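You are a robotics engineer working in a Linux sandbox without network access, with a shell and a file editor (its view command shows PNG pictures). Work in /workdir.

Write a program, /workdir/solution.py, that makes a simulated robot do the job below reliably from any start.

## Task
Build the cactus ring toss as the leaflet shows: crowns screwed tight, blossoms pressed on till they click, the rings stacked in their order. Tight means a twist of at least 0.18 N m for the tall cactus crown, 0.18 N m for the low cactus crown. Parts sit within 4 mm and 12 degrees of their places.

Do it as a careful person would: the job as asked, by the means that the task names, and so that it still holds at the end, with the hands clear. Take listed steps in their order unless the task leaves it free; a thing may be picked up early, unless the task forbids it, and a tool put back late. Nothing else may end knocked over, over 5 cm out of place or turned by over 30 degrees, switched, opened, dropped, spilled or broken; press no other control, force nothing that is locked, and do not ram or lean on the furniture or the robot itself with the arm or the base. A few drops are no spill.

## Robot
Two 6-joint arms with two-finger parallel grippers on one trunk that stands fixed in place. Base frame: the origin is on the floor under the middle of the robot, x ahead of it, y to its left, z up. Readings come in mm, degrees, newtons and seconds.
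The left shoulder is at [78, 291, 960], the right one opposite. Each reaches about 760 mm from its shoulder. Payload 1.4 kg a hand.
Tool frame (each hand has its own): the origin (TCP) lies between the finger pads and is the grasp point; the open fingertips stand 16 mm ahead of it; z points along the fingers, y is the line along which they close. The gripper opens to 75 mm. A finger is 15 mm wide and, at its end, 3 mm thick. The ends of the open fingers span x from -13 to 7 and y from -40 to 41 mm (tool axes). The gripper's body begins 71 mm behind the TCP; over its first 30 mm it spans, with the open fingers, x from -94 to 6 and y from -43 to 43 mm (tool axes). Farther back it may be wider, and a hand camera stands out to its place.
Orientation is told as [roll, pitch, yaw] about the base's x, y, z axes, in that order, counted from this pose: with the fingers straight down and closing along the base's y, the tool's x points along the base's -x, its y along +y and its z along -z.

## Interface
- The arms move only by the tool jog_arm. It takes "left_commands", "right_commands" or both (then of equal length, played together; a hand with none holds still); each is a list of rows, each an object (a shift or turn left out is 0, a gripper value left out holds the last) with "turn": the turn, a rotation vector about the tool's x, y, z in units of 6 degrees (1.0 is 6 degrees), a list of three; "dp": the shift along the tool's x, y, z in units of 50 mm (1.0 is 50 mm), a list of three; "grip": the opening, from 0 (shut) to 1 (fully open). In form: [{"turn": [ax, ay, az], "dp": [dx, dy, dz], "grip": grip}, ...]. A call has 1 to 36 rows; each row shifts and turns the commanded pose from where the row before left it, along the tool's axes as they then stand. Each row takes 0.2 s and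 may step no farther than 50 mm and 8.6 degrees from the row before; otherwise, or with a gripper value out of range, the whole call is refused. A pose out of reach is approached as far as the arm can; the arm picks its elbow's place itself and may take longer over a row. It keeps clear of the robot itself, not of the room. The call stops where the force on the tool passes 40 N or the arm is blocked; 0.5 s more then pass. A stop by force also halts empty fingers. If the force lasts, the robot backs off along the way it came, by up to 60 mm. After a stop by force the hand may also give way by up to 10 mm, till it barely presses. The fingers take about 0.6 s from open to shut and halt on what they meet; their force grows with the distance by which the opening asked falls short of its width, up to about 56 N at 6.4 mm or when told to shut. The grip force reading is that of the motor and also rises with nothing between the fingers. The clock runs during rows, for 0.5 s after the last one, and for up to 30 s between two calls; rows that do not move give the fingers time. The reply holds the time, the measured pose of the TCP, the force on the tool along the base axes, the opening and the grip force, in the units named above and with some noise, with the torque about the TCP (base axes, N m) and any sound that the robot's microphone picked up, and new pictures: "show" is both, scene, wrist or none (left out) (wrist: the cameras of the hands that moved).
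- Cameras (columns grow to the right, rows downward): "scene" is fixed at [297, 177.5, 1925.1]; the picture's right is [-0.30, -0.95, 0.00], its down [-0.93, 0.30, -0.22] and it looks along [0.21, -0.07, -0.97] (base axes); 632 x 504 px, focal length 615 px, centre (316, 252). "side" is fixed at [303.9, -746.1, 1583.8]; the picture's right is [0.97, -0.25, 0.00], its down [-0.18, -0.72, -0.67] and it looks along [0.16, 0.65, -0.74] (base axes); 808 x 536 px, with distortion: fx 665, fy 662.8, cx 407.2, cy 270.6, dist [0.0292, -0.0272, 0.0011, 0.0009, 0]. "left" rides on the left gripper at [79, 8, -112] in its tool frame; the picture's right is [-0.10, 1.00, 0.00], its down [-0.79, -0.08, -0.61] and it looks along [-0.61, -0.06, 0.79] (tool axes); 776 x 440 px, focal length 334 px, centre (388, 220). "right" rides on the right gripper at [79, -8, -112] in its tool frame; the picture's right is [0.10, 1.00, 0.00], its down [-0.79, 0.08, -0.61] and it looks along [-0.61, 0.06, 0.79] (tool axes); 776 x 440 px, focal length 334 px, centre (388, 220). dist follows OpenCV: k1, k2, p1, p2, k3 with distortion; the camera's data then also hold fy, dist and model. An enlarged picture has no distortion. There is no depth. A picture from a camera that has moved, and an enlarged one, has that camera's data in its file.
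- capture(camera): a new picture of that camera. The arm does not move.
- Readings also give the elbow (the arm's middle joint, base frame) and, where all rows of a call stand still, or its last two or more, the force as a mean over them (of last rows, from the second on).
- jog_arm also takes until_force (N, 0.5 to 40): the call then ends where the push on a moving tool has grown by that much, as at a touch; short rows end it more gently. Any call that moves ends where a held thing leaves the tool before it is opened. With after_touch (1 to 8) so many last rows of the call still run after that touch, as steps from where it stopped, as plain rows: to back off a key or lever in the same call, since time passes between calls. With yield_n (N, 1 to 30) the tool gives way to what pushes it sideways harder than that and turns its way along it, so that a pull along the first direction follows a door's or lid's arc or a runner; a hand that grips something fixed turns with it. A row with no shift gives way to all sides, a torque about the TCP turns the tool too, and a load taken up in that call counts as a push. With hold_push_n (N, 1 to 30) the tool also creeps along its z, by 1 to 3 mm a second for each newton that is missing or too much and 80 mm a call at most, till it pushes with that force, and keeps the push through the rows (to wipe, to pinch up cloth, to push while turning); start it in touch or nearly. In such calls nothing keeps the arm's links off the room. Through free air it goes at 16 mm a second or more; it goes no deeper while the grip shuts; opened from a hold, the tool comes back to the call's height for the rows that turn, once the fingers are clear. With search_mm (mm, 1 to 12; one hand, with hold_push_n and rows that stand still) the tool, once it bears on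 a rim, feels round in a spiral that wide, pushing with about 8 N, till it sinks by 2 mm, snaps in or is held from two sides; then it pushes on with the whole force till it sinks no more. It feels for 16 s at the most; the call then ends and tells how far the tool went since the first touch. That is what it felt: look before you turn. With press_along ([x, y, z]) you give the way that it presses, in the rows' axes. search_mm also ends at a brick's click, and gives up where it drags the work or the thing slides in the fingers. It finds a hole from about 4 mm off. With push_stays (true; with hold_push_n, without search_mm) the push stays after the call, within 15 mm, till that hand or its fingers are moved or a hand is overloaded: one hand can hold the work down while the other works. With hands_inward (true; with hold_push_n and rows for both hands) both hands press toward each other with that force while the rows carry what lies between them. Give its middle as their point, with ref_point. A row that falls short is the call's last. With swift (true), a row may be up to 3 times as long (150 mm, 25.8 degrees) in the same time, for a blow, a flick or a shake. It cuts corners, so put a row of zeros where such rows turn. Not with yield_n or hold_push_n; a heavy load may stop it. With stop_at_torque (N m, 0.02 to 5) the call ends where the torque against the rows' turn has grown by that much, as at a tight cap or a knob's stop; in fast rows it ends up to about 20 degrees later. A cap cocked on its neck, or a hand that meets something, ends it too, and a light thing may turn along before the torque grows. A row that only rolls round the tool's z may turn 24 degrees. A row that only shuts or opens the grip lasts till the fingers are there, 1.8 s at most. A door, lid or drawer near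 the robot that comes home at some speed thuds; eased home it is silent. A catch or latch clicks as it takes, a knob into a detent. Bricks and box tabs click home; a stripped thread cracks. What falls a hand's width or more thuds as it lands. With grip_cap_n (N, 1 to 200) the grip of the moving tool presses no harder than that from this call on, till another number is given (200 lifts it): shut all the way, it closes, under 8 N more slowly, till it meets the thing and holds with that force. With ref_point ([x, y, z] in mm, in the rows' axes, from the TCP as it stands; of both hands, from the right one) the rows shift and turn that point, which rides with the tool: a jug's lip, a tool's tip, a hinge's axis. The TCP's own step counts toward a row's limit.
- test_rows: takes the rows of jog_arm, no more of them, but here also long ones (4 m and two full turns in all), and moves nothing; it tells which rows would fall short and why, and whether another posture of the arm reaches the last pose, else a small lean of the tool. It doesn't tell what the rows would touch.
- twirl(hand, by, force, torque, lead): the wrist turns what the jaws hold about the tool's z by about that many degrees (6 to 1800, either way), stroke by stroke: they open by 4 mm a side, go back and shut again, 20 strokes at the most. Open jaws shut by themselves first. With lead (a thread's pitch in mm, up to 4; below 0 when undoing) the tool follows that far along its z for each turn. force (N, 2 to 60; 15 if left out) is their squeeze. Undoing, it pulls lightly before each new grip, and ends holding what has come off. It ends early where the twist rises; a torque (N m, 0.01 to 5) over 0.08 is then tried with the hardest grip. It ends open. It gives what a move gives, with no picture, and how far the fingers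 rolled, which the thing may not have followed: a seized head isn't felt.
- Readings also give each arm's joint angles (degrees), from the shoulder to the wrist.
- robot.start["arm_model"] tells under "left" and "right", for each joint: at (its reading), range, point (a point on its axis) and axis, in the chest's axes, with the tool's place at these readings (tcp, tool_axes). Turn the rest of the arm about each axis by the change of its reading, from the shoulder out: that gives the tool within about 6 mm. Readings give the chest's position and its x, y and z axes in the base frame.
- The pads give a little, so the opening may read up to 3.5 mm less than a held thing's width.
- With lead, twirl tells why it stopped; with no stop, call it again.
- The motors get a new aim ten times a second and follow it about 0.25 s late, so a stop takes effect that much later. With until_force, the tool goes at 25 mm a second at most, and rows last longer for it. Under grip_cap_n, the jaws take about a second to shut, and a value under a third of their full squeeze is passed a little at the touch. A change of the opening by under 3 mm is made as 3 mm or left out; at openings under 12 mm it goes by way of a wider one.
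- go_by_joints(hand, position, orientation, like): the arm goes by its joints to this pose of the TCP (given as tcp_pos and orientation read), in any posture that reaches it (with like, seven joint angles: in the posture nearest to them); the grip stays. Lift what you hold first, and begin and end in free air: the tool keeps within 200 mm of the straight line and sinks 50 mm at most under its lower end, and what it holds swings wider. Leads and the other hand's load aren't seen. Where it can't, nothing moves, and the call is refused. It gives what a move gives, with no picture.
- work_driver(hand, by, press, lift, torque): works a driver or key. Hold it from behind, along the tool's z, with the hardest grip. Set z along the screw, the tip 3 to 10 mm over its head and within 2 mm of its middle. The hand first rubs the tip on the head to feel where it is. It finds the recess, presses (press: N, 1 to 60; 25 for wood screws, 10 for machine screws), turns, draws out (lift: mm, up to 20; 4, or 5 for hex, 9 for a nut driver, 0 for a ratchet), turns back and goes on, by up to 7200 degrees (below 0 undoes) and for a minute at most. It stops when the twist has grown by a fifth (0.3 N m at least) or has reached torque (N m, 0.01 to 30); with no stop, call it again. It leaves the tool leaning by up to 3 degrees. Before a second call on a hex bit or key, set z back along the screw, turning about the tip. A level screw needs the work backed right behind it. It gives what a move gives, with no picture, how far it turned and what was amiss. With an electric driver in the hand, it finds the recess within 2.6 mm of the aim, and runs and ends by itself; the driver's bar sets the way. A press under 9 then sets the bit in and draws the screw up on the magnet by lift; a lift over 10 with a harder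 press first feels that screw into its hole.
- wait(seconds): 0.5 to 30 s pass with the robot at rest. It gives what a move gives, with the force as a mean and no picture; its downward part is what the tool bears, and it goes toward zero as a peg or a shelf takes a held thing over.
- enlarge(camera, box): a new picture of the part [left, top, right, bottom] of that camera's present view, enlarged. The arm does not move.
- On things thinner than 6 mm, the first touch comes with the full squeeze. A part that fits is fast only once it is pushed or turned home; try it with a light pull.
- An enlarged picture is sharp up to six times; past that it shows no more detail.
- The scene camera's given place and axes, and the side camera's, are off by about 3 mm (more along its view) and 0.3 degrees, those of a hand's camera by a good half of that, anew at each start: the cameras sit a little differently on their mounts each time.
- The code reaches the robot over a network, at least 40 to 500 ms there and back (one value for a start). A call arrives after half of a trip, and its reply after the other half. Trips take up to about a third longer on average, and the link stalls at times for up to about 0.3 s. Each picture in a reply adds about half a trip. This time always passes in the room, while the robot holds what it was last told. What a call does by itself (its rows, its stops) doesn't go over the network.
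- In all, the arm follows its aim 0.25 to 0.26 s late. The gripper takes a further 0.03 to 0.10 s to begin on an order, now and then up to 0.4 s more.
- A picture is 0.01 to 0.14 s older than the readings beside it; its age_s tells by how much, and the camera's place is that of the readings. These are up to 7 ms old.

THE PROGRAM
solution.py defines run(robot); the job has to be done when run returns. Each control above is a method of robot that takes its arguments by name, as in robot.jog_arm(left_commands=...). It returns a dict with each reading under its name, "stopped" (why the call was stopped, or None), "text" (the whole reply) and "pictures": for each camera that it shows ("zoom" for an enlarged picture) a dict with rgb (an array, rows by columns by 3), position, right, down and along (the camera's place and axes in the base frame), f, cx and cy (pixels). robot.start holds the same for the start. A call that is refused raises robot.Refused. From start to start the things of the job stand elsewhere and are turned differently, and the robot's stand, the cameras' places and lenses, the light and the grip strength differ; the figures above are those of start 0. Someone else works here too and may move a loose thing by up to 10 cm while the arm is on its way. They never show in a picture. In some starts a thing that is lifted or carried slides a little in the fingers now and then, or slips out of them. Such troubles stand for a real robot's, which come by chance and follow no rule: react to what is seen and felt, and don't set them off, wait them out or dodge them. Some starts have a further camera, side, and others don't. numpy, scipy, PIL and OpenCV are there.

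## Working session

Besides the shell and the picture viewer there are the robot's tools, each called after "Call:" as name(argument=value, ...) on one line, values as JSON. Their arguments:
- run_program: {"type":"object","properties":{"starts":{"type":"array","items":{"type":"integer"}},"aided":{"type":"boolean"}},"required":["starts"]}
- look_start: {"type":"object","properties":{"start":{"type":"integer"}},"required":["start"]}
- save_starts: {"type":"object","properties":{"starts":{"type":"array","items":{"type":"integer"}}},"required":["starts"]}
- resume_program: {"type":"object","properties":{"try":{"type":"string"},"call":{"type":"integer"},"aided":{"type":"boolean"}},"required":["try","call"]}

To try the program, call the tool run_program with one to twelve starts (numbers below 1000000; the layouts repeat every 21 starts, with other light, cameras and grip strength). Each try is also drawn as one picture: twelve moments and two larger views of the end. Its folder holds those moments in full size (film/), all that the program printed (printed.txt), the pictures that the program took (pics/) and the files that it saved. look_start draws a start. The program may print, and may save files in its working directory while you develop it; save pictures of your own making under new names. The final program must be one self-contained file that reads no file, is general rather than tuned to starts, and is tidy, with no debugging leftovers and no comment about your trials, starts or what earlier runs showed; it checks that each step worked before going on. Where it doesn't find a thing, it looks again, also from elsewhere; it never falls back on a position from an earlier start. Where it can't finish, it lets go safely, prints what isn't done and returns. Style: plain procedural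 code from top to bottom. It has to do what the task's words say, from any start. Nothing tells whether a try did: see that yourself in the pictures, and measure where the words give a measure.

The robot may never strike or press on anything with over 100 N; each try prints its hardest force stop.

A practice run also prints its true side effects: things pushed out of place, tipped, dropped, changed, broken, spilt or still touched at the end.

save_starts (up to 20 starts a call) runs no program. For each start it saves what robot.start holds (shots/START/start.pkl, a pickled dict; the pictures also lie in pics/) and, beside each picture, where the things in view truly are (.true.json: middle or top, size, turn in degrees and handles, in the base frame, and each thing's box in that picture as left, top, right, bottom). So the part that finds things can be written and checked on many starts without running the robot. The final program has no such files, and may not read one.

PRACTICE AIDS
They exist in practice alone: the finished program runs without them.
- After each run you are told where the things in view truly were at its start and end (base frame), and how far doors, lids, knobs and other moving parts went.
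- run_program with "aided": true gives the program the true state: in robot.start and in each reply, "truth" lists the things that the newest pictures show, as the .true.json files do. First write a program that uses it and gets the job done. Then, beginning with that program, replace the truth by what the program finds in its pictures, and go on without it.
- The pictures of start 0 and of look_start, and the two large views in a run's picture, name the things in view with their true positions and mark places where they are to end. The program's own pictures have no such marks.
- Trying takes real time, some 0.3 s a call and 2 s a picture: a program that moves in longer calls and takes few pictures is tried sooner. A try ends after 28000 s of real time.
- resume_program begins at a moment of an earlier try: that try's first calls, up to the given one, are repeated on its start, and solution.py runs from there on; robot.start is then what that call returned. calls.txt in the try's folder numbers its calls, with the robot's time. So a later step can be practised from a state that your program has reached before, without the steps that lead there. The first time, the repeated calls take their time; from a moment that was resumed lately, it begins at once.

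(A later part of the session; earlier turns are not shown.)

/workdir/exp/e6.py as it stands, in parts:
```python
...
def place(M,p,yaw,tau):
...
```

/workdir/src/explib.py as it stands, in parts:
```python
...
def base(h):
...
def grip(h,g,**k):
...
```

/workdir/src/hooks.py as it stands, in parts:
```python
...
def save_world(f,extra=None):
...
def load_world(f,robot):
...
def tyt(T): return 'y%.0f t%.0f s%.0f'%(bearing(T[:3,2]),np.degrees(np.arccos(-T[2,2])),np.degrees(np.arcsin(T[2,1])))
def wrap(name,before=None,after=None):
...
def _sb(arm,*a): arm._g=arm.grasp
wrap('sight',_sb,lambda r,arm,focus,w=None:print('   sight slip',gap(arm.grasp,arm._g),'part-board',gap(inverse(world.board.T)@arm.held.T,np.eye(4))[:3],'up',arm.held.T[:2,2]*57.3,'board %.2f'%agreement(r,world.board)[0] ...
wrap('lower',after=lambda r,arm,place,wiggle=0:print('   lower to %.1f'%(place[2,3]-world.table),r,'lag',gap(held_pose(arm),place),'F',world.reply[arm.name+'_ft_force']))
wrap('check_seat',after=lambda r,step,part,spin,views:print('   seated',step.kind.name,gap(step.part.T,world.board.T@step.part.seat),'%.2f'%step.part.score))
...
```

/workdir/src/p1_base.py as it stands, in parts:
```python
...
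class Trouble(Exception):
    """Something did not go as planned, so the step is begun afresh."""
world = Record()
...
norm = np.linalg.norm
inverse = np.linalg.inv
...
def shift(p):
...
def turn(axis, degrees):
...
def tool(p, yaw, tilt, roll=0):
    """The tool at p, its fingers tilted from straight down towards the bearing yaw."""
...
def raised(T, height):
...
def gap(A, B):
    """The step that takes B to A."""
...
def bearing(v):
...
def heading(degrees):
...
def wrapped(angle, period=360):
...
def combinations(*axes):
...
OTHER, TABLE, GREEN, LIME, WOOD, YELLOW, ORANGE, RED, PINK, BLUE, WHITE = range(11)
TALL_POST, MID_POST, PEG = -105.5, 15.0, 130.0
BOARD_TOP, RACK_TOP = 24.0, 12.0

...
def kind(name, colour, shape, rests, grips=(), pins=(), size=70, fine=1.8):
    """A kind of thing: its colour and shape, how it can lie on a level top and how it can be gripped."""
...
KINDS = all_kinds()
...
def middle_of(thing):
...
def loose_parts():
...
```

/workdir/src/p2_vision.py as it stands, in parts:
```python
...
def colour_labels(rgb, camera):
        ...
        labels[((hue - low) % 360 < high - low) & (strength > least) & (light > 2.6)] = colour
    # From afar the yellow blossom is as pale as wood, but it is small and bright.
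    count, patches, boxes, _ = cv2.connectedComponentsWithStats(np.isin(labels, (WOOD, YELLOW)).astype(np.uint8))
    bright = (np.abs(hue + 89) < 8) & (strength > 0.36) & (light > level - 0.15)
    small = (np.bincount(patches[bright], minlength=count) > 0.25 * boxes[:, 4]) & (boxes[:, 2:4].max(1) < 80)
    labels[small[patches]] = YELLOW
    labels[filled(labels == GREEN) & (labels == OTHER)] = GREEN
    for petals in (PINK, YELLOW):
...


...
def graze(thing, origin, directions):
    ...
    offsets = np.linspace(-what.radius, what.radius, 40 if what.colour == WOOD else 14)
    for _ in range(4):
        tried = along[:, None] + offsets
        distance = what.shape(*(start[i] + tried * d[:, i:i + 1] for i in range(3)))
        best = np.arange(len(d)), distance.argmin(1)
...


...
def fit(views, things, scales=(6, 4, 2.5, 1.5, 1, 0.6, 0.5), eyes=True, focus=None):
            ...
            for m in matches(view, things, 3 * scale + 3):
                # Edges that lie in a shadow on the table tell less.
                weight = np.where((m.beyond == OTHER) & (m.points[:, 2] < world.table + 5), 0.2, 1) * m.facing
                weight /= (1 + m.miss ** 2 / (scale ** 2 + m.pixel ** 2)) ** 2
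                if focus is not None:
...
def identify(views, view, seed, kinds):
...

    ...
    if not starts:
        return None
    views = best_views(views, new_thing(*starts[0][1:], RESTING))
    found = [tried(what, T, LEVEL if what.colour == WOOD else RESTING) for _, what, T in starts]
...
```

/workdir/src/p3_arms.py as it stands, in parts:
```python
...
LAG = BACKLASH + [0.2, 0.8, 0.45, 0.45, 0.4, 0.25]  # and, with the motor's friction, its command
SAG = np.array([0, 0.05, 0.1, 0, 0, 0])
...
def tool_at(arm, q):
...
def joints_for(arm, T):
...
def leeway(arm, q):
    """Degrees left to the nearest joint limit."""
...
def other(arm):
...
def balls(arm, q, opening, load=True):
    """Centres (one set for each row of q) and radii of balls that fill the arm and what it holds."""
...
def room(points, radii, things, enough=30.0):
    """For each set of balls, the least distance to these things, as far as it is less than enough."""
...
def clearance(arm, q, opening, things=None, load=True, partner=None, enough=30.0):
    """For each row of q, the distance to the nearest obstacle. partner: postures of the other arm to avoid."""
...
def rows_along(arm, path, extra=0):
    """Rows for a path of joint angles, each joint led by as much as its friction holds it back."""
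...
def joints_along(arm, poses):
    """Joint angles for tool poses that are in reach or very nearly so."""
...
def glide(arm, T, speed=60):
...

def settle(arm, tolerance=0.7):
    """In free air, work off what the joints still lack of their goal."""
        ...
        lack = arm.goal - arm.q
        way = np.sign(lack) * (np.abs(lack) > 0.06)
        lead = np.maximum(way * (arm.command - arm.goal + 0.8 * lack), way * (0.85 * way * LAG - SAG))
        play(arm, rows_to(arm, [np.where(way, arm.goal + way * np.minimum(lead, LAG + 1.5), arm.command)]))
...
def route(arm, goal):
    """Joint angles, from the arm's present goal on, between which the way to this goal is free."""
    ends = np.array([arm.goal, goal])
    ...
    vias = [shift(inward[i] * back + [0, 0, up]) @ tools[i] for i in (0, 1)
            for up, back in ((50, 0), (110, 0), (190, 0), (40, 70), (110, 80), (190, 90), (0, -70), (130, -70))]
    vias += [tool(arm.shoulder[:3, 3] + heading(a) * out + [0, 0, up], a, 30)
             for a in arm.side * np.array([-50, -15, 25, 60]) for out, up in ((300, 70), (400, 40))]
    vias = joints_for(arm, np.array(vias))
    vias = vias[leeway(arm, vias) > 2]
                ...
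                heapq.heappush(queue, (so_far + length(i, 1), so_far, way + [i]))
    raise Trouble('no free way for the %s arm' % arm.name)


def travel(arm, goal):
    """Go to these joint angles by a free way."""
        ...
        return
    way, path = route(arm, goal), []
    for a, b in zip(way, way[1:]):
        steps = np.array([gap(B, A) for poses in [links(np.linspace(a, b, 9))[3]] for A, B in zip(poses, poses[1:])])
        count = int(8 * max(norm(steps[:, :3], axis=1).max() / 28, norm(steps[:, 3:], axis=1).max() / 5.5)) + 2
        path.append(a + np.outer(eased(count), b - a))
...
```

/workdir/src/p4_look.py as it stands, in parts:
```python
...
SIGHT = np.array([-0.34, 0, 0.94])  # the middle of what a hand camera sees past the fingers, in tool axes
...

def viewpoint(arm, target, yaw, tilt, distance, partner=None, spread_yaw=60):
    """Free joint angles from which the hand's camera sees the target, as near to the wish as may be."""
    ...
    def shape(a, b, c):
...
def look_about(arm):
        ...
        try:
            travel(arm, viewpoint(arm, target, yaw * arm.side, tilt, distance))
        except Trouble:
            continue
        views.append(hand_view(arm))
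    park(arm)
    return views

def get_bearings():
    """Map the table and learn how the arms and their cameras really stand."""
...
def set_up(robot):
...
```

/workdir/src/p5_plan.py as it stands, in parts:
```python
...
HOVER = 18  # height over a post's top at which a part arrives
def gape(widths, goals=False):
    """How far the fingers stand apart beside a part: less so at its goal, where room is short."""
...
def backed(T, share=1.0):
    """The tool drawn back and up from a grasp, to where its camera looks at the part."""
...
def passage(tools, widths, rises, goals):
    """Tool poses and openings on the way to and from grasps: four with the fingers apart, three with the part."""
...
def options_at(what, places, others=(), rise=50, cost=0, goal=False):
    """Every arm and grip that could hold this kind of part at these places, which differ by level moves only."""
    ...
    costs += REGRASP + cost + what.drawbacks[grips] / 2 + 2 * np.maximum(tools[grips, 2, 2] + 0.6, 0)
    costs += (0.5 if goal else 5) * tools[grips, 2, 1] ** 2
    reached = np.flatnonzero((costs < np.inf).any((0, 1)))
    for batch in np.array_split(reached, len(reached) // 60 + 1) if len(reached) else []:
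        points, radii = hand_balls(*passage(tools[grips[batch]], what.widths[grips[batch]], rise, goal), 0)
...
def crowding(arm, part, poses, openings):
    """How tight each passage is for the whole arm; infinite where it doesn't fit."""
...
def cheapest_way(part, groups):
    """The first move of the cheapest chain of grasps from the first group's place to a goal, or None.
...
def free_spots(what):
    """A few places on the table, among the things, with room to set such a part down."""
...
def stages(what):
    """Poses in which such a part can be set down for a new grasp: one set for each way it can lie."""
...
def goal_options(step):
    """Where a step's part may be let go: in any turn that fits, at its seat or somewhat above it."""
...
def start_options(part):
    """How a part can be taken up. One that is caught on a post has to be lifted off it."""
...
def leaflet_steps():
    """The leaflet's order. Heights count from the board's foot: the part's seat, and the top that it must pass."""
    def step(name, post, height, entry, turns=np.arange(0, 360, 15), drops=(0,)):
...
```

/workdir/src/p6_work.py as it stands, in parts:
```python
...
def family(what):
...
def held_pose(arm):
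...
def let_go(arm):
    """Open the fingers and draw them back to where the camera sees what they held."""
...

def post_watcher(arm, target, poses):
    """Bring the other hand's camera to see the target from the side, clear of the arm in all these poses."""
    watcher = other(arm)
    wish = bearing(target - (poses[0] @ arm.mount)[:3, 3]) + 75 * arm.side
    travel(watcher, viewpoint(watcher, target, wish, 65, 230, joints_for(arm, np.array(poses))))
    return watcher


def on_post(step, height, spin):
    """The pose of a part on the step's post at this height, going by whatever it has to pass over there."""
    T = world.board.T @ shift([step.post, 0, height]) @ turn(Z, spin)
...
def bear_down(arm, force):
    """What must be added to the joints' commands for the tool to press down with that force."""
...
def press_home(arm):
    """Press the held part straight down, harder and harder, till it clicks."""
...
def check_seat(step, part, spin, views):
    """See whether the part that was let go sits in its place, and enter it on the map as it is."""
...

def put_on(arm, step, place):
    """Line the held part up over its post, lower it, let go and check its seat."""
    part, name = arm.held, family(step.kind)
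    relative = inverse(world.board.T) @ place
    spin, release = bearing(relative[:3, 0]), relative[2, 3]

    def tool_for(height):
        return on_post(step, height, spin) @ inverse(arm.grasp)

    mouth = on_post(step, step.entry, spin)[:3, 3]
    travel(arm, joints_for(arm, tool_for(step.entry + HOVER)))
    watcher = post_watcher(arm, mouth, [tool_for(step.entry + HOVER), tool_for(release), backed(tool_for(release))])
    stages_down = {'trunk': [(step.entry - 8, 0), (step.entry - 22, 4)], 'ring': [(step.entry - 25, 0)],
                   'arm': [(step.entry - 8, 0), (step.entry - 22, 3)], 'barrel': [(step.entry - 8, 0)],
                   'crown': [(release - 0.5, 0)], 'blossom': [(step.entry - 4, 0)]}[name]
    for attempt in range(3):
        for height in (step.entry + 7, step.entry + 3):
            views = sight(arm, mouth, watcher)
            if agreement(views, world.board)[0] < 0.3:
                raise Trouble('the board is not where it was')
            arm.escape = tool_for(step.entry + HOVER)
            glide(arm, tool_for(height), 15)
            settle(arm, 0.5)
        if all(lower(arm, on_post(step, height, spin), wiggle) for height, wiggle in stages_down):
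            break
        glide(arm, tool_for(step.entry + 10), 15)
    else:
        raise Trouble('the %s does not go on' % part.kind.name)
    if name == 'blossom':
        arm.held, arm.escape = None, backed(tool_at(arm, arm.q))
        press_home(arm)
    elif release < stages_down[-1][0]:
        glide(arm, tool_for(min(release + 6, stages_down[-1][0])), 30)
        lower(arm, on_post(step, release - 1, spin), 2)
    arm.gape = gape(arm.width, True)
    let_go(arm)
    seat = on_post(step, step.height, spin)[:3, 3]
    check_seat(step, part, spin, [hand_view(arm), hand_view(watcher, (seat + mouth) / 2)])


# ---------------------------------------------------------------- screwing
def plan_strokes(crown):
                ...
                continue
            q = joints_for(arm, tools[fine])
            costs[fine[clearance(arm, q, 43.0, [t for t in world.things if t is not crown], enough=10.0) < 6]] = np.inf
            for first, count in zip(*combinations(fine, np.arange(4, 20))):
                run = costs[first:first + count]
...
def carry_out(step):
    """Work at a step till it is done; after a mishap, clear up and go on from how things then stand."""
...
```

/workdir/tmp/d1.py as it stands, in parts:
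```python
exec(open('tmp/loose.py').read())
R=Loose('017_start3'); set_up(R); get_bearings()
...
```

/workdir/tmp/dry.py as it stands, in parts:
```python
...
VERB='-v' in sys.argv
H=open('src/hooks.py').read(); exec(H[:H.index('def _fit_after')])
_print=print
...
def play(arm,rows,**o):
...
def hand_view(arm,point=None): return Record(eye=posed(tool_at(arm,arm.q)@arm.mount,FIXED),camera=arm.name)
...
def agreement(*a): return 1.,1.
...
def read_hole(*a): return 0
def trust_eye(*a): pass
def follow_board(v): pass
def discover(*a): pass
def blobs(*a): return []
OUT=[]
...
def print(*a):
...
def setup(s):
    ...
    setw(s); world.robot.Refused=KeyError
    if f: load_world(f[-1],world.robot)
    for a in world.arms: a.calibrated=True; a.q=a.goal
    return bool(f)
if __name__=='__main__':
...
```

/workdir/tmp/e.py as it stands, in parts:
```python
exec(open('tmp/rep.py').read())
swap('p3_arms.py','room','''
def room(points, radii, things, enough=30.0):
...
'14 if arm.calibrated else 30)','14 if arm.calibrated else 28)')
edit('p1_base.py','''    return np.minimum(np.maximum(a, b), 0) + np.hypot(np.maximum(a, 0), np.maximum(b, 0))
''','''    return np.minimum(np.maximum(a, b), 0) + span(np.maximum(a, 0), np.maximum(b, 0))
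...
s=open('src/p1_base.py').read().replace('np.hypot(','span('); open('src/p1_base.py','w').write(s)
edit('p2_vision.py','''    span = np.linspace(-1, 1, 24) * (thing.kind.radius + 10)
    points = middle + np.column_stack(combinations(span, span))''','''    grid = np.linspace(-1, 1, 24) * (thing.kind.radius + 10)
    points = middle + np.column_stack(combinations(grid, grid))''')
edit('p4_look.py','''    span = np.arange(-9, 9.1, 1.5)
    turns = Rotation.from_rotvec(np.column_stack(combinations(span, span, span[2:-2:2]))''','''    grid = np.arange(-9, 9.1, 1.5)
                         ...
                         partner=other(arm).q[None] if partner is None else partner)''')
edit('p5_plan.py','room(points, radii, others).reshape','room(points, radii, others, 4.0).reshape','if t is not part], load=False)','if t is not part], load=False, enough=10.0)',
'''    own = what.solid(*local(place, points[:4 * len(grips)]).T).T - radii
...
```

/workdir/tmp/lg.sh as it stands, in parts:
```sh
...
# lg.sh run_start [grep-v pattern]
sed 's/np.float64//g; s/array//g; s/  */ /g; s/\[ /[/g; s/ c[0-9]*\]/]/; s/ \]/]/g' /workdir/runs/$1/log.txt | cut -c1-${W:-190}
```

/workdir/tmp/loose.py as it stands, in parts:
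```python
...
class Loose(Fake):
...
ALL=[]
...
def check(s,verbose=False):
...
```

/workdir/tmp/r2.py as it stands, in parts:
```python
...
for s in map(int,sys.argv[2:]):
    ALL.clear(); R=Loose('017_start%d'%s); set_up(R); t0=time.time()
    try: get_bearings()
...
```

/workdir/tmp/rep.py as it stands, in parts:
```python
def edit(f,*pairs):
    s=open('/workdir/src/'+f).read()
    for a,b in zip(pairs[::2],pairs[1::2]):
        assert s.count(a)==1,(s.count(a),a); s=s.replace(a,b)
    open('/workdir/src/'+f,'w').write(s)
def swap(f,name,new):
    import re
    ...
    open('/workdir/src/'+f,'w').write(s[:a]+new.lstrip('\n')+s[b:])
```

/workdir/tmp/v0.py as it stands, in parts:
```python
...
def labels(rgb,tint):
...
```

```bash
cd /workdir; cat > tmp/mkmap.py <<'E'
exec(open('tmp/loose.py').read())
H=open('src/hooks.py').read(); exec(H[:H.index('def tyt')])
for s in map(int,sys.argv[1:]):
    ALL.clear(); set_up(Loose('017_start%d'%s)); get_bearings(); check(s); save_world('maps/%d_017.pkl'%s)
E
python - <<'E'
import sys; sys.path.insert(0,'tmp')
from rep import *
edit('p2_vision.py',
"""    # From afar the yellow blossom is as pale as wood, but it is small and bright.
    count, patches, boxes, _ = cv2.connectedComponentsWithStats(np.isin(labels, (WOOD, YELLOW)).astype(np.uint8))
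    bright = (np.abs(hue + 89) < 8) & (strength > 0.36) & (light > level - 0.15)
    small = (np.bincount(patches[bright], minlength=count) > 0.25 * boxes[:, 4]) & (boxes[:, 2:4].max(1) < 80)
    labels[small[patches]] = YELLOW
""","""    if camera == 'scene':
        # From afar the yellow blossom is as pale as wood, but it is small and bright.
        count, patches, boxes, _ = cv2.connectedComponentsWithStats(np.isin(labels, (WOOD, YELLOW)).astype(np.uint8))
        bright = (np.abs(hue + 89) < 8) & (strength > 0.36) & (light > level - 0.15)
        small = (np.bincount(patches[bright], minlength=count) > 0.25 * boxes[:, 4]) & (boxes[:, 2:4].max(1) < 80)
        labels[small[patches]] = YELLOW
""",
"""                # Edges that lie in a shadow on the table tell less.
                weight = np.where((m.beyond == OTHER) & (m.points[:, 2] < world.table + 5), 0.2, 1) * m.facing
""","""                # An edge against the dark may be that of a shadow, on the table or on the thing itself.
                shady = (m.beyond == OTHER) & ((m.points[:, 2] < world.table + 5) | (m.miss < -0.3 * m.pixel - 0.2))
                weight = np.where(shady, 0.15, 1) * m.facing
""")
swap('p4_look.py','viewpoint','''
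def aim_camera(arm, target, yaw, tilt, distance, partner):
    """Bring the hand's camera to see the target, as nearly from the wished side and distance as may be.

    partner: postures of the other arm that must stay free. Tells whether a place was found.
    """
    turns, tips, steps = combinations(np.arange(-48, 49, 12), np.arange(-20, 21, 10), [0, 60, 130, 220, 330])
    poses = tool([0, 0, 0], yaw + turns, tilt + tips - 20)
    sight = poses[:, :3, :3] @ SIGHT
    eyes = target - (distance + steps)[:, None] * sight
    q = joints_for(arm, shift(eyes - poses[:, :3, :3] @ arm.mount[:3, 3]) @ poses)
    cost = (turns / 25) ** 2 + np.abs(tips) / 15 + steps / 150
    usable = np.flatnonzero(leeway(arm, q) > 5)
    if len(usable):
        lines = target - sight[usable, None] * np.arange(40, 260, 8.0)[:, None]
        centres, radii = balls(other(arm), partner[:1], other(arm).opening, load=False)
        free = (norm(lines[:, :, None] - centres[0, radii > 8], axis=-1) - radii[radii > 8]).min((1, 2))
        things = [t for t in world.things if t is not other(arm).held]
        cost[usable] += 3 * (np.minimum(free, room(lines, np.zeros(lines.shape[1]), things)) < 12)
        free = clearance(arm, q[usable], arm.opening, enough=60.0, partner=partner)
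        usable = usable[free > (20 if arm.calibrated else 50)]
    for goal in q[usable[np.argsort(cost[usable])[:24:3]]]:
        if route(arm, goal) is not None:
            travel(arm, goal)
            return True
    return False
''')
edit('p4_look.py',"""        try:
            travel(arm, viewpoint(arm, target, yaw * arm.side, tilt, distance))
        except Trouble:
            continue
        views.append(hand_view(arm))
""","""        if aim_camera(arm, target, yaw * arm.side, tilt, distance, other(arm).q[None]):
            views.append(hand_view(arm))
""")
edit('p3_arms.py',"""    raise Trouble('no free way for the %s arm' % arm.name)
""","""    return None
""","between which the way to this goal is free.","between which the way to this goal is free; None if there are none.",
"""    way, path = route(arm, goal), []
""","""    way, path = route(arm, goal), []
    if way is None:
        raise Trouble('no free way for the %s arm' % arm.name)
""",
"def settle(arm, tolerance=0.7):","def settle(arm, tolerance=1.2):",
"    for _ in range(4):\n        step = gap(tool_at(arm, arm.goal), tool_at(arm, arm.q))\n        if norm(step[:3]) < tolerance and norm(step[3:]) < 0.6:",
"    for _ in range(3):\n        step = gap(tool_at(arm, arm.goal), tool_at(arm, arm.q))\n        if norm(step[:3] * [1, 1, 0.7]) < tolerance:",
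"way = np.sign(lack) * (np.abs(lack) > 0.06)","way = np.sign(lack) * (np.abs(lack) > [0.06, 0.12, 0.12, 0.2, 0.2, 0.4])",
"way * (0.85 * way * LAG - SAG))","way * (0.75 * way * LAG - SAG))")
edit('p5_plan.py',"""    costs += (0.5 if goal else 5) * tools[grips, 2, 1] ** 2
""","""    costs += (0.5 if goal else 5) * tools[grips, 2, 1] ** 2
    costs += goal * 8 * np.maximum(tools[grips, 2, 0], 0) ** 0.5  # a camera above the part can't see the post
""")
swap('p6_work.py','post_watcher','''
def post_watcher(arm, target, poses):
    """Bring the other hand's camera to see the target from the side, clear of the arm in all these poses."""
    own = bearing(target - (poses[0] @ arm.mount)[:3, 3])
    across = bearing(target - other(arm).base[:3, 3])
    for yaw in sorted((own + 75, own - 75), key=lambda a: abs(wrapped(a - across))):
        if aim_camera(other(arm), target, yaw, 68, 280, joints_for(arm, np.array(poses))):
            return other(arm)
    raise Trouble('no place to watch from')
''')
swap('p6_work.py','lower','''
def lower(arm, place, stride=4):
    """Lower the held part straight to this pose, a little at a time. Tells whether nothing held it up."""
    height = (tool_at(arm, arm.goal) @ arm.grasp)[2, 3] - place[2, 3]
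    for left in np.linspace(height, 0, int(abs(height) / stride) + 2)[1:]:
        glide(arm, raised(place, left) @ inverse(arm.grasp), 2.5 * stride)
        if held_pose(arm)[2, 3] - place[2, 3] - left > 4:
            return False
    return True


def feel_round(arm, place, wiggle):
    """Slide the held part round on a rim, ever wider and leaning on it lightly, till it sinks."""
    phase, heights = np.linspace(0, 2, 25)[1:], []
    for lap in range(0, 10, 2):
        size = 0.1 * (lap + phase)
        poses = shift(heading(360 * phase) * (0.8 + 4.2 * size[:, None])) @ place
        poses = poses @ turn(Z, wiggle * np.sqrt(size) * np.sin(3 * np.pi * phase))
        lean = np.outer(np.minimum(0.5 + 8 * size, 2), bear_down(arm, 1))
        play(arm, rows_along(arm, joints_along(arm, poses @ inverse(arm.grasp)), lean))
        if held_pose(arm)[2, 3] < place[2, 3] - 4:
            break
    glide(arm, raised(place, held_pose(arm)[2, 3] - place[2, 3]) @ inverse(arm.grasp), 10)
'''.replace("phase, heights = np.linspace(0, 2, 25)[1:], []","phase = np.linspace(0, 2, 25)[1:]"))
swap('p6_work.py','put_on','''
def put_on(arm, step, place):
    """Line the held part up over its post, lower it, let go and check its seat."""
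    part, name = arm.held, family(step.kind)
    relative = inverse(world.board.T) @ place
    spin, release = bearing(relative[:3, 0]), relative[2, 3]
    square = name in ('trunk', 'arm')
    last_rim = step.entry - STUD * square

    def tool_for(height):
        return on_post(step, height, spin) @ inverse(arm.grasp)

    def measure():
        views = sight(arm, on_post(step, step.entry - 7 * square, spin)[:3, 3], watcher)
        if max(agreement([view], world.board)[0] for view in views) < 0.3:
            raise Trouble('the board is not where it was')
        arm.escape = tool_for(step.entry + HOVER)
        return part.T[2, 3] - world.board.T[2, 3]

    mouth = on_post(step, step.entry, spin)[:3, 3]
    travel(arm, joints_for(arm, tool_for(step.entry + HOVER)))
    watcher = post_watcher(arm, mouth, [tool_for(step.entry), tool_for(step.entry + HOVER), tool_for(release),
                                        backed(tool_for(release))])
    measure()
    glide(arm, tool_for(step.entry + 6), 15)
    foot = measure()
    for attempt in range(6):
        rim = step.entry if foot > step.entry - 4 else last_rim
        glide(arm, tool_for(rim + 2.5), 10)
        settle(arm, 0.8)
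        if attempt % 3:
            feel_round(arm, on_post(step, rim - 0.5, spin), 9 * square)
        lower(arm, on_post(step, max(last_rim - 10, release - 1), spin))
        foot = measure()
        if foot < last_rim - 3.5:
            break
    else:
        raise Trouble('the %s does not go on' % part.kind.name)
    if name == 'blossom':
        glide(arm, tool_for(foot), 10)
        arm.held, arm.escape = None, backed(tool_at(arm, arm.q))
        press_home(arm)
    elif foot > release + 4:
        lower(arm, on_post(step, release, spin), 15)
    arm.gape = gape(arm.width, True)
    let_go(arm)
    seat = on_post(step, step.height, spin)[:3, 3]
    check_seat(step, part, spin, [hand_view(arm), hand_view(watcher, (seat + mouth) / 2)])
''')
edit('p1_base.py',"BOARD_TOP, RACK_TOP = 24.0, 12.0","BOARD_TOP, RACK_TOP, STUD = 24.0, 12.0, 14")
s=open('src/hooks.py').read()
s=s.replace("wrap('lower',after=lambda r,arm,place,wiggle=0:","wrap('feel_round',after=lambda r,arm,place,w:print('   felt',gap(held_pose(arm),place)))\nwrap('lower',after=lambda r,arm,place,wiggle=0:")
s=s.replace("'board %.2f'%agreement(r,world.board)[0] if w else ''","['%.2f'%agreement([v],world.board)[0] for v in r] if w else ''")
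open('src/hooks.py','w').write(s)
E
(python tmp/mkmap.py 0 6 14 > tmp/o1.txt & python tmp/mkmap.py 15 17 > tmp/o2.txt; wait); cat tmp/o1.txt tmp/o2.txt | sed 's/np.float64//g' | cut -c1-200
python - <<'E'
s=open('/workdir/tmp/dry.py').read()
s=s.replace("def trust_eye(*a): pass","def trust_eye(*a): pass\n_sg=sight\ndef sight(arm,f,w=None):\n    r=_sg(arm,f,w); arm.held.T=held_pose(arm); return r")
s=s.replace("    if f: load_world(f[-1],world.robot)\n","    if f: load_world(f[-1],world.robot)\n    for t in world.things: t.keyed=False\n")
open('/workdir/tmp/dry.py','w').write(s)
E
(python tmp/dry.py 0 1 3 4 5 6 > tmp/o1.txt & python tmp/dry.py 10 14 15 16 17 > tmp/o2.txt; wait); cat tmp/o1.txt tmp/o2.txt | sed 's/\({[^}]*}\)\1*/\1/g'
```

```text
0 off [13.4  0.9 -0.2] scale 1.0057 rot 0.04 yaw -0.1 n 15 dups 0 rack 1 [] MISS [] low [('yellow blossom', (0.82))]
6 off [ 1.2 -3.5 -0.9] scale 1.0053 rot -0.39 yaw -0.3 n 15 dups 0 rack 1 [] MISS [] low [('yellow blossom', (0.83))]
14 off [13.2 -3.4  4.7] scale 1.0050 rot -0.02 yaw 0.3 n 15 dups 0 rack 1 [] MISS [] low []
15 off [ 4.2 -4.8 -3.3] scale 1.0047 rot 0.05 yaw 0.1 n 15 dups 0 rack 1 [] MISS [] low [('rack', (0.85)), ('yellow blossom', (0.85)), ('pink blossom', (0.84))]
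17 off [9.3 1.8 4.6] scale 1.0046 rot -0.04 yaw -0.4 n 15 dups 0 rack 1 [] MISS [] low []
0 * 691  0:r54/54 1:l50/48 2:{no way to take the cac}FAIL 3:{no way to take the cac}FAIL 4:r48/48v12 5:{no way to take the cac}FAIL 6:l24/66[r60,75] 7:r15/90[r90,45] 8:{no way to take the pin}FAIL 9:l48/48 10:l50/48 11:r1>l48/48v9 12:r1>l48/48v9 13:r24>l48/48v9 14:r48>l48/48v9 | sim 1272s cpu 46s
1 * 570  0:r55/54 1:l42/42 2:l40>{no free way for the le}l15>l52/48 3:l54>l29/36 4:l35/36 5:{no way to take the cac}FAIL 6:l24/66[l42,75] 7:l30/60[l48,35] 8:l48/48 9:l30/30 10:r38/36 11:r48/48v9 12:r36/36v9 13:r36/36v9 14:r48/48v9{no free way for the ri}r48/48v9{no free way for the ri}r48/48v9{no free way for the ri}FAIL | sim 1344s cpu 44s
3 * 613  0:l48/48v12 1:l35/36 2:l54>l49/42 3:{no way to take the cac}FAIL 4:l35/36 5:l22>l7/90 6:r30/60[l48,85] 7:l18/72[l78,40] 8:l47/48 9:r47/48 10:r42/42 11:r37/36v9 12:r30/30v9 13:r30/30v9 14:r30/30v9{no free way for the ri}r30/30v9{no free way for the ri}r30/30v9{no free way for the ri}FAIL | sim 1350s cpu 39s
4 * 701  0:l49/48v12 1:l50/48 2:l6>l7/90v35 3:l9>l7/90 4:l49/48 5:{no way to take the cac}FAIL 6:l1/90[l54,70] 7:r24>l30/60[l90,45] 8:l47/48 9:l47/48 10:r55/54 11:{no way to take the red}FAIL 12:{no way to take the ora}FAIL 13:{no way to take the whi}FAIL 14:{no way to take the blu}FAIL | sim 1186s cpu 38s
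5 * 617  0:l55/54 1:r43/42{no free way for the ri}FAIL 2:{no free way for the ri}FAIL 3:{no free way for the ri}FAIL 4:{no free way for the ri}FAIL 5:{no free way for the ri}FAIL 6:{no free way for the ri}FAIL 7:{no free way for the ri}FAIL 8:{no free way for the ri}FAIL 9:{no free way for the ri}FAIL 10:{no free way for the ri}FAIL 11:{no free way for the ri}FAIL 12:{no free way for the ri}FAIL 13:{no free way for the ri}FAIL 14:{no free way for the ri}FAIL | sim 84s cpu 8s
6 * 585  0:l54/54 1:r48/48 2:l12>l49/42 3:{no way to take the cac}FAIL 4:l35/36 5:{no way to take the cac}FAIL 6:l18/72[l42,80] 7:r22>l30/60[l78,40] 8:l30/30 9:l48/48 10:r49/48 11:r35/36v9 12:r1>r36/36v9 13:r36/36v9 14:r48/48v9 | sim 1376s cpu 33s
10 * 528  0:r54/54 1:r8>l42/42 2:l4>l43/36 3:l23>l7/90 4:r47/48 5:{no way to take the cac}FAIL 6:r18>l30/60[l36,80] 7:l14>l30/60[r36,50]{no free way for the ri}[r36,50]{no free way for the ri}[r36,50]{no free way for the ri}FAIL 8:r47/48 9:l29/30 10:l49/48 11:r12/12v9{no free way for the ri}r36/36v9 12:r1/0 13:{no free way for the ri}FAIL 14:{no free way for the ri}FAIL | sim 1139s cpu 45s
14 * 504  0:l55/54 1:r37/36 2:l3>r7/90 3:r39/60 4:l30/30v12 5:r16>r7/90 6:r12/78[r42,80] 7:r28/60[r36,50]{no free way for the ri}[r36,50]{no free way for the ri}[r36,50]{no free way for the ri}FAIL 8:r29/30{no free way for the ri}r29/30{no free way for the ri}r29/30{no free way for the ri}FAIL 9:r30/30 10:l50>{no free way for the le}l49>{no free way for the le}l50>{no free way for the le}FAIL 11:r0/0 12:{no free way for the ri}FAIL 13:{no free way for the ri}FAIL 14:{no free way for the ri}FAIL | sim 920s cpu 42s
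15 * 561  0:r55/54 1:{no way to take the lon}FAIL 2:l28/42 3:l5/48 4:l30/30 5:{no way to take the cac}FAIL 6:r29/60[l36,80] 7:r19>l24/66[l36,30] 8:l29/30 9:l47/48 10:r57/54 11:r48/48v9 12:r29/30{no free way for the ri}r48/48v9 13:r36/36v9 14:r30/30v9 | sim 1347s cpu 39s
16 * 474  0:r56/54 1:l37/36 2:l2>r7/90v35 3:{no way to take the cac}FAIL 4:l35/36 5:{no way to take the cac}FAIL 6:r30/60[l36,80] 7:l31>l30/60[r36,35] 8:l29/30 9:l29/30 10:l7/6 11:{no free way for the le}FAIL 12:{no free way for the le}FAIL 13:{no free way for the le}FAIL 14:{no free way for the le}FAIL | sim 1097s cpu 49s
17 * 590  0:r54/54 1:r41/42 2:r28>r7/90 3:l31>r7/90 4:r41/42 5:{no way to take the cac}FAIL 6:r6>l30/60[l48,75] 7:r30/60[r36,35]{a pose is out of reach}[r36,35]{a pose is out of reach}FAIL 8:l47/48 9:r29/30 10:r49/48 11:r48/48v9 12:r24/24{no free way for the ri}r48/48v9 13:r48/48v9 14:r36/36v9 | sim 1273s cpu 31s
```

```bash
cd /workdir; cat > tmp/d3.py <<'E'
src=open('tmp/dry.py').read(); exec(src.split("if __name__=='__main__':\n  for s in [")[0])
import traceback
_tr=travel
def travel(arm,goal):
    if np.abs(goal-arm.goal).max()>.05 and route(arm,goal) is None:
        ends=np.array([arm.goal,goal]); T=tool_at(arm,ends)
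        _print(traceback.extract_stack()[-2].name,arm.name,'from',T[0,:3,3],tyt(T[0]),arm.goal,'to',T[1,:3,3],tyt(T[1]),'clear',clearance(arm,ends,arm.opening),'partner',clearance(arm,ends,arm.opening,partner=other(arm).q[None]),tool_at(other(arm),other(arm).q)[:3,3])
        raise SystemExit
    _tr(arm,goal)
s=int(sys.argv[1]); setup(s); steps=leaflet_steps()
for k,STEP in enumerate(steps):
    if k in map(int,sys.argv[2:]): carry_out(STEP)
    if not STEP.done:
        part=[t for t in loose_parts() if t.kind is STEP.kind][0]; part.seat=shift([STEP.post,0,STEP.height])@turn(Z,STEP.turns[0]); part.T=world.board.T@part.seat; part.carrier=world.board
E
python tmp/d3.py 5 0 1; python tmp/d3.py 3 14; python tmp/d3.py 10 7; python tmp/d3.py 14 8;  python tmp/d3.py 14 10; python tmp/d3.py 16 10 11; python tmp/d3.py 1 14; python tmp/d3.py 10 11 12 13
```

```text
put_on right from [ 671.1 -511.2  806.5] y4 t43 s-2 [-23.1  66.6  49.6  22.6 -19.7 -22.4] to [615.8 -90.4 876.7] y15 t42 s0 clear [29.9 16. ] partner [29.9 16. ] [ 214.2  554.  1031.7]
take right from [ 220.1 -538.4 1039.3] y-41 t6 s1 [-58.1   6.3  85.6  78.1  -0.5  -3. ] to [ 637.3 -421.6  810.3] y34 t30 s0 clear [30. 30.] partner [30. 30.] [ 215.1  541.1 1038.3]
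screw_tight right from [ 203.8 -551.8 1036.4] y-53 t9 s1 [-58.1   6.3  85.6  78.1  -0.5  -3. ] to [527.1 -23.5 897.2] y95 t36 s0 clear [ 30.  -38.5] partner [ 30.  -38.5] [ 208.7  549.1 1033.8]
take right from [ 221.6 -564.7 1037.2] y-51 t13 s1 [-58.1   6.3  85.6  78.1  -0.5  -3. ] to [ 577.2 -408.9  805.5] y-4 t29 s0 clear [30.  11.2] partner [30.  11.2] [ 229.1  545.3 1032.9]
take left from [ 229.1  545.3 1032.9] y49 t10 s-1 [58.1  6.3 85.6 78.1  0.5  3. ] to [671.5 109.3 809.6] y-9 t50 s1 clear [30.  17.9] partner [30.  17.9] [ 221.6 -564.7 1037.2]
park left from [476.8  10.8 844.1] y-89 t6 s-0 [-36.8  65.1  35.6  75.8   5.4  51.2] to [ 218.8  544.3 1032.7] y52 t10 s-0 clear [11.2 30. ] partner [11.2 30. ] [ 208.5 -563.1 1034.4]
take right from [ 232.7 -553.  1032.2] y-32 t10 s4 [-58.1   6.3  85.6  78.1  -0.5  -3. ] to [ 684.9 -370.5  792.6] y-4 t48 s0 clear [30. 30.] partner [30. 30.] [ 225.9  546.8 1030. ]
put_on right from [ 485.1 -234.   794.1] y12 t12 s0 [ 9.4 45.1 86.  36.3 -1.2 -2.7] to [ 526.9 -116.5  850.5] y-61 t12 s-0 clear [30. 12.] partner [30. 12.] [ 208.7  549.1 1033.8]
```

```bash
cd /workdir; python - <<'E'
s=open('tmp/d3.py').read()
s=s.replace("        raise SystemExit","""        path=np.linspace(*ends,9); P,rad=balls(arm,path,arm.opening); _print('  z',tool_at(arm,path)[:,2,3]-world.table,'\\n  clear',clearance(arm,path,arm.opening),'\\n  none',clearance(arm,path,arm.opening,[]),'fence',room(P,rad,world.fences),'back',world.back)
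        raise SystemExit""")
open('tmp/d3.py','w').write(s)
E
python tmp/d3.py 5 0 1; python tmp/d3.py 3 14;  python tmp/d3.py 14 8;  python tmp/d3.py 14 10; python tmp/d3.py 16 10 11;  python tmp/d3.py 10 11 12 13
```

```text
put_on right from [ 671.1 -511.2  806.5] y4 t43 s-2 [-23.1  66.6  49.6  22.6 -19.7 -22.4] to [615.8 -90.4 876.7] y15 t42 s0 clear [29.9 16. ] partner [29.9 16. ] [ 214.2  554.  1031.7]
  z [ 81.5  90.7  99.8 108.9 117.8 126.5 135.1 143.5 151.7] 
  clear [ 29.9  17.8   5.   -0.5  -9.9 -18.9 -11.5  13.8  16. ] 
  none [ 29.9  17.8   5.   -0.5  -9.9 -18.9 -11.5  13.8  30. ] fence [30.  17.8  5.   9.  19.7 30.  30.  30.  30. ] back [672.7 -66.1]
take right from [ 220.1 -538.4 1039.3] y-41 t6 s1 [-58.1   6.3  85.6  78.1  -0.5  -3. ] to [ 637.3 -421.6  810.3] y34 t30 s0 clear [30. 30.] partner [30. 30.] [ 215.1  541.1 1038.3]
  z [307.4 291.2 270.7 246.3 218.2 186.9 152.8 116.4  78.4] 
  clear [30.  30.  30.  30.  30.  30.   2.6  2.1 30. ] 
  none [30.  30.  30.  30.  30.  30.   2.6  2.1 30. ] fence [30. 30. 30. 30. 30. 30. 30. 30. 30.] back [683.   42.5]
take right from [ 221.6 -564.7 1037.2] y-51 t13 s1 [-58.1   6.3  85.6  78.1  -0.5  -3. ] to [ 577.2 -408.9  805.5] y-4 t29 s0 clear [30.  11.2] partner [30.  11.2] [ 229.1  545.3 1032.9]
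  z [312.3 289.7 264.9 238.1 209.5 179.2 147.4 114.5  80.6] 
  clear [ 30.   30.   30.   30.   30.  -11.3 -37.   -5.3  11.2] 
  none [ 30.   30.   30.   30.   30.  -11.3 -37.   -5.3  11.2] fence [30. 30. 30. 30. 30. 30. 30. 30. 30.] back [ 565.7 -127.9]
take left from [ 229.1  545.3 1032.9] y49 t10 s-1 [58.1  6.3 85.6 78.1  0.5  3. ] to [671.5 109.3 809.6] y-9 t50 s1 clear [30.  17.9] partner [30.  17.9] [ 221.6 -564.7 1037.2]
  z [307.9 284.6 259.6 233.2 205.3 176.3 146.4 115.7  84.7] 
  clear [ 30.   30.   30.  -25.3 -79.1 -69.5 -38.9 -12.1  17.9] 
  none [ 30.   30.   30.  -25.3 -79.1 -69.5 -38.9 -12.1  28.7] fence [30. 30. 30. 30. 30. 30. 30. 30. 30.] back [ 565.7 -127.9]
park left from [476.8  10.8 844.1] y-89 t6 s-0 [-36.8  65.1  35.6  75.8   5.4  51.2] to [ 218.8  544.3 1032.7] y52 t10 s-0 clear [11.2 30. ] partner [11.2 30. ] [ 208.5 -563.1 1034.4]
  z [119.9 155.2 188.  217.6 243.7 266.1 284.4 298.6 308.5] 
  clear [ 11.2 -20.3 -54.3 -85.2 -80.5 -32.2  30.   30.   30. ] 
  none [ 11.2 -20.3 -54.3 -85.2 -80.5 -32.2  30.   30.   30. ] fence [30.  15.4 12.9 30.  30.  30.  30.  30.  30. ] back [538.2 141.8]
put_on right from [ 485.1 -234.   794.1] y12 t12 s0 [ 9.4 45.1 86.  36.3 -1.2 -2.7] to [ 526.9 -116.5  850.5] y-61 t12 s-0 clear [30. 12.] partner [30. 12.] [ 208.7  549.1 1033.8]
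  z [ 68.3  75.4  82.6  89.9  97.2 104.3 111.3 118.1 124.7] 
  clear [30.  30.  30.  20.2  7.1 -0.9  4.1 11.  12. ] 
  none [30.  30.  30.  26.4 19.6 15.3 12.9 12.3 12. ] fence [30.  30.  30.  30.  26.7 24.3 23.7 25.1 28.2] back [594.8  15.8]
```

```bash
cd /workdir; python - <<'E'
import sys; sys.path.insert(0,'tmp')
from rep import *
edit('p3_arms.py',
"""            for up, back in ((50, 0), (110, 0), (190, 0), (40, 70), (110, 80), (190, 90), (0, -70), (130, -70))]
    vias += [tool(arm.shoulder[:3, 3] + heading(a) * out + [0, 0, up], a, 30)
             for a in arm.side * np.array([-50, -15, 25, 60]) for out, up in ((300, 70), (400, 40))]
""","""            for up, back in ((50, 0), (110, 0), (190, 0), (35, 70), (110, 80), (35, 150), (110, 170), (0, -70))]
    vias += [tool(arm.shoulder[:3, 3] + heading(a) * out + [0, 0, up], a, tilt)
             for a in (*ends[:, 0], ends[:, 0].mean(), -15 * arm.side)
             for out, up, tilt in ((280, 50, 20), (380, 40, 35), (350, -90, 20), (480, -80, 45))]
""")
edit('p6_work.py',"""            q = joints_for(arm, tools[fine])
            costs[fine[clearance(arm, q, 43.0, [t for t in world.things if t is not crown], enough=10.0) < 6]] = np.inf
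""","""            q = joints_for(arm, np.concatenate([tools[fine], backed(tools[fine])]))
            free = clearance(arm, q, 43.0, [t for t in world.things if t is not crown], enough=10.0)
            costs[fine[np.minimum(free, leeway(arm, q) + 3).reshape(2, -1).min(0) < 6]] = np.inf
""")
E
cat > tmp/d4.py <<'E'
src=open('tmp/dry.py').read(); exec(src.split("if __name__=='__main__':\n  for s in [")[0])
for s in map(int,sys.argv[1:]):
    setup(s); steps=leaflet_steps(); what=KINDS['cactus arm']
    for k in (0,1):
        part=[t for t in loose_parts() if t.kind is steps[k].kind][0]; part.T=world.board.T@shift([steps[k].post,0,24]); part.carrier=world.board
    st=[options_at(what,p) for p in stages(what)]; _print(s,'spots',len(free_spots(what)),'stage',[len(g.cost) for g in st],'goals',[sum(len(g.cost) for g in goal_options(steps[k])) for k in (2,3,5)])
    for part in [t for t in loose_parts() if t.kind is what]:
        so=start_options(part); m=middle_of(part); ok=0
        for h,arm in enumerate(world.arms):
            g=so.grip[so.hand==h][:300]
            if len(g): ok+=np.isfinite(crowding(arm,part,*passage(part.T@what.grips[g],what.widths[g],50,False))).sum()
        w=[cheapest_way(part,[so]+goal_options(steps[k])+st) if len(so.cost) else None for k in (2,3,5)]
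        _print('   ',m-[0,0,world.table],'d%.0f'%min(norm((m-a.base[:3,3])[:2]) for a in world.arms),'up',part.T[2,:3],'bx%.0f'%(m[0]-world.board.T[0,3]),'opts',len(so.cost),ok,[x and round(x.cost) for x in w])
E
(python tmp/d4.py 0 1 3 4 5 6 > tmp/o1.txt & python tmp/d4.py 10 14 15 16 17 > tmp/o2.txt; wait); cat tmp/o1.txt tmp/o2.txt
```

```text
0 spots 6 stage [1353, 1359, 59664] goals [413, 157, 180]
    [503.3 258.4  13.7] d431 up [-0.2  1.   0. ] bx-188 opts 7 7 [None, 12, 12]
    [813.8 466.1  14.7] d757 up [-0.1 -1.  -0. ] bx123 opts 0 0 [None, None, None]
    [808.6 349.4  14.5] d735 up [-0.1 -1.   0. ] bx118 opts 0 0 [None, None, None]
1 spots 5 stage [1085, 1076, 47989] goals [1588, 494, 518]
    [553.1 291.2  26.2] d483 up [-0.1  1.   0. ] bx-17 opts 44 31 [10, 10, 10]
    [641.7 392.7  30.5] d579 up [-0.2  0.1  1. ] bx72 opts 126 86 [9, 4, 4]
    [717.3 289.5  14.2] d647 up [-0.1 -1.  -0. ] bx147 opts 0 0 [None, None, None]
3 spots 6 stage [1594, 1591, 70923] goals [605, 349, 332]
    [665.8 286.2  26.2] d601 up [-0.1  1.   0. ] bx53 opts 2 2 [None, None, None]
    [723.8 344.   26.1] d661 up [-0.1  1.   0. ] bx111 opts 4 4 [11, 10, 10]
    [320.  277.7  13.5] d256 up [-0.1 -1.  -0. ] bx-293 opts 16 16 [None, None, 14]
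4 spots 6 stage [821, 825, 42335] goals [334, 126, 117]
    [803.8 311.6  14.1] d739 up [-0.1  1.  -0. ] bx103 opts 0 0 [None, None, None]
    [570.7 374.5  25.7] d510 up [-0.1  1.  -0. ] bx-130 opts 5 5 [14, None, None]
    [547.6 192.6  13.6] d496 up [-0.2 -1.   0. ] bx-153 opts 5 5 [None, 12, 12]
5 spots 6 stage [1317, 1317, 59134] goals [730, 311, 334]
    [777.1 122.5  14.5] d739 up [-0.1 -1.  -0. ] bx160 opts 0 0 [None, None, None]
    [526.2 331.6  13.5] d470 up [-0.1  1.  -0. ] bx-91 opts 16 16 [12, None, None]
    [545.4 226.7  40.7] d492 up [-0.3 -0.4  0.9] bx-72 opts 90 79 [10, 7, 7]
6 spots 6 stage [1946, 1938, 85941] goals [861, 394, 409]
    [335.3 173.5  29.6] d309 up [-0.2  0.   1. ] bx-249 opts 971 366 [7, 5, 4]
    [314.7 468.6  14. ] d310 up [-0.1  1.   0. ] bx-270 opts 15 13 [14, None, None]
    [788.3 410.2  13.8] d742 up [-0.1 -1.  -0. ] bx204 opts 0 0 [None, None, None]
10 spots 6 stage [1841, 1840, 80643] goals [1945, 626, 638]
    [420.3 464.8  13.5] d403 up [-0.1 -1.  -0. ] bx-107 opts 7 7 [None, 14, 15]
    [618.3 293.9  14.5] d566 up [-0.1  1.   0. ] bx90 opts 8 4 [16, None, None]
    [469.8 269.4  43.5] d418 up [-0. -0.  1.] bx-58 opts 791 303 [8, 4, 4]
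14 spots 6 stage [1916, 1916, 87195] goals [2399, 833, 889]
    [222.4 131.4  14. ] d223 up [-0.1 -1.   0. ] bx-281 opts 48 2 [None, 19, 18]
    [299.  221.2  14.2] d236 up [-0.2  1.   0. ] bx-205 opts 16 13 [14, None, None]
    [397.2 114.   19.4] d371 up [ 0.2 -1.  -0.1] bx-106 opts 23 21 [None, 7, 8]
15 spots 6 stage [1576, 1576, 71603] goals [1881, 496, 589]
    [262.3 303.1  13.2] d182 up [-0.2  1.  -0. ] bx-298 opts 9 0 [None, None, None]
    [410.8 254.9  27.9] d333 up [-0.4  0.4  0.9] bx-150 opts 253 233 [5, 8, 8]
    [413.1 196.3  25.6] d348 up [-0.3 -0.7  0.6] bx-148 opts 171 152 [8, 5, 5]
16 spots 6 stage [1988, 1981, 89050] goals [2171, 940, 947]
    [707.9 456.2  13.9] d663 up [-0.1 -1.  -0. ] bx234 opts 0 0 [None, None, None]
    [200.9 123.2  13.8] d218 up [-0.1  1.   0. ] bx-273 opts 17 0 [None, None, None]
    [306.2 167.4  13.7] d272 up [-0.1  1.  -0. ] bx-168 opts 17 16 [14, None, None]
17 spots 6 stage [1715, 1717, 74663] goals [1220, 448, 425]
    [613.8 127.4  14.4] d553 up [-0.2 -1.   0. ] bx24 opts 5 5 [None, 17, 16]
    [740.8 152.4  13.8] d669 up [-0.1 -1.  -0. ] bx151 opts 0 0 [None, None, None]
    [442.3 133.5  13.5] d392 up [-0.1  1.   0. ] bx-148 opts 5 5 [14, None, None]
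```

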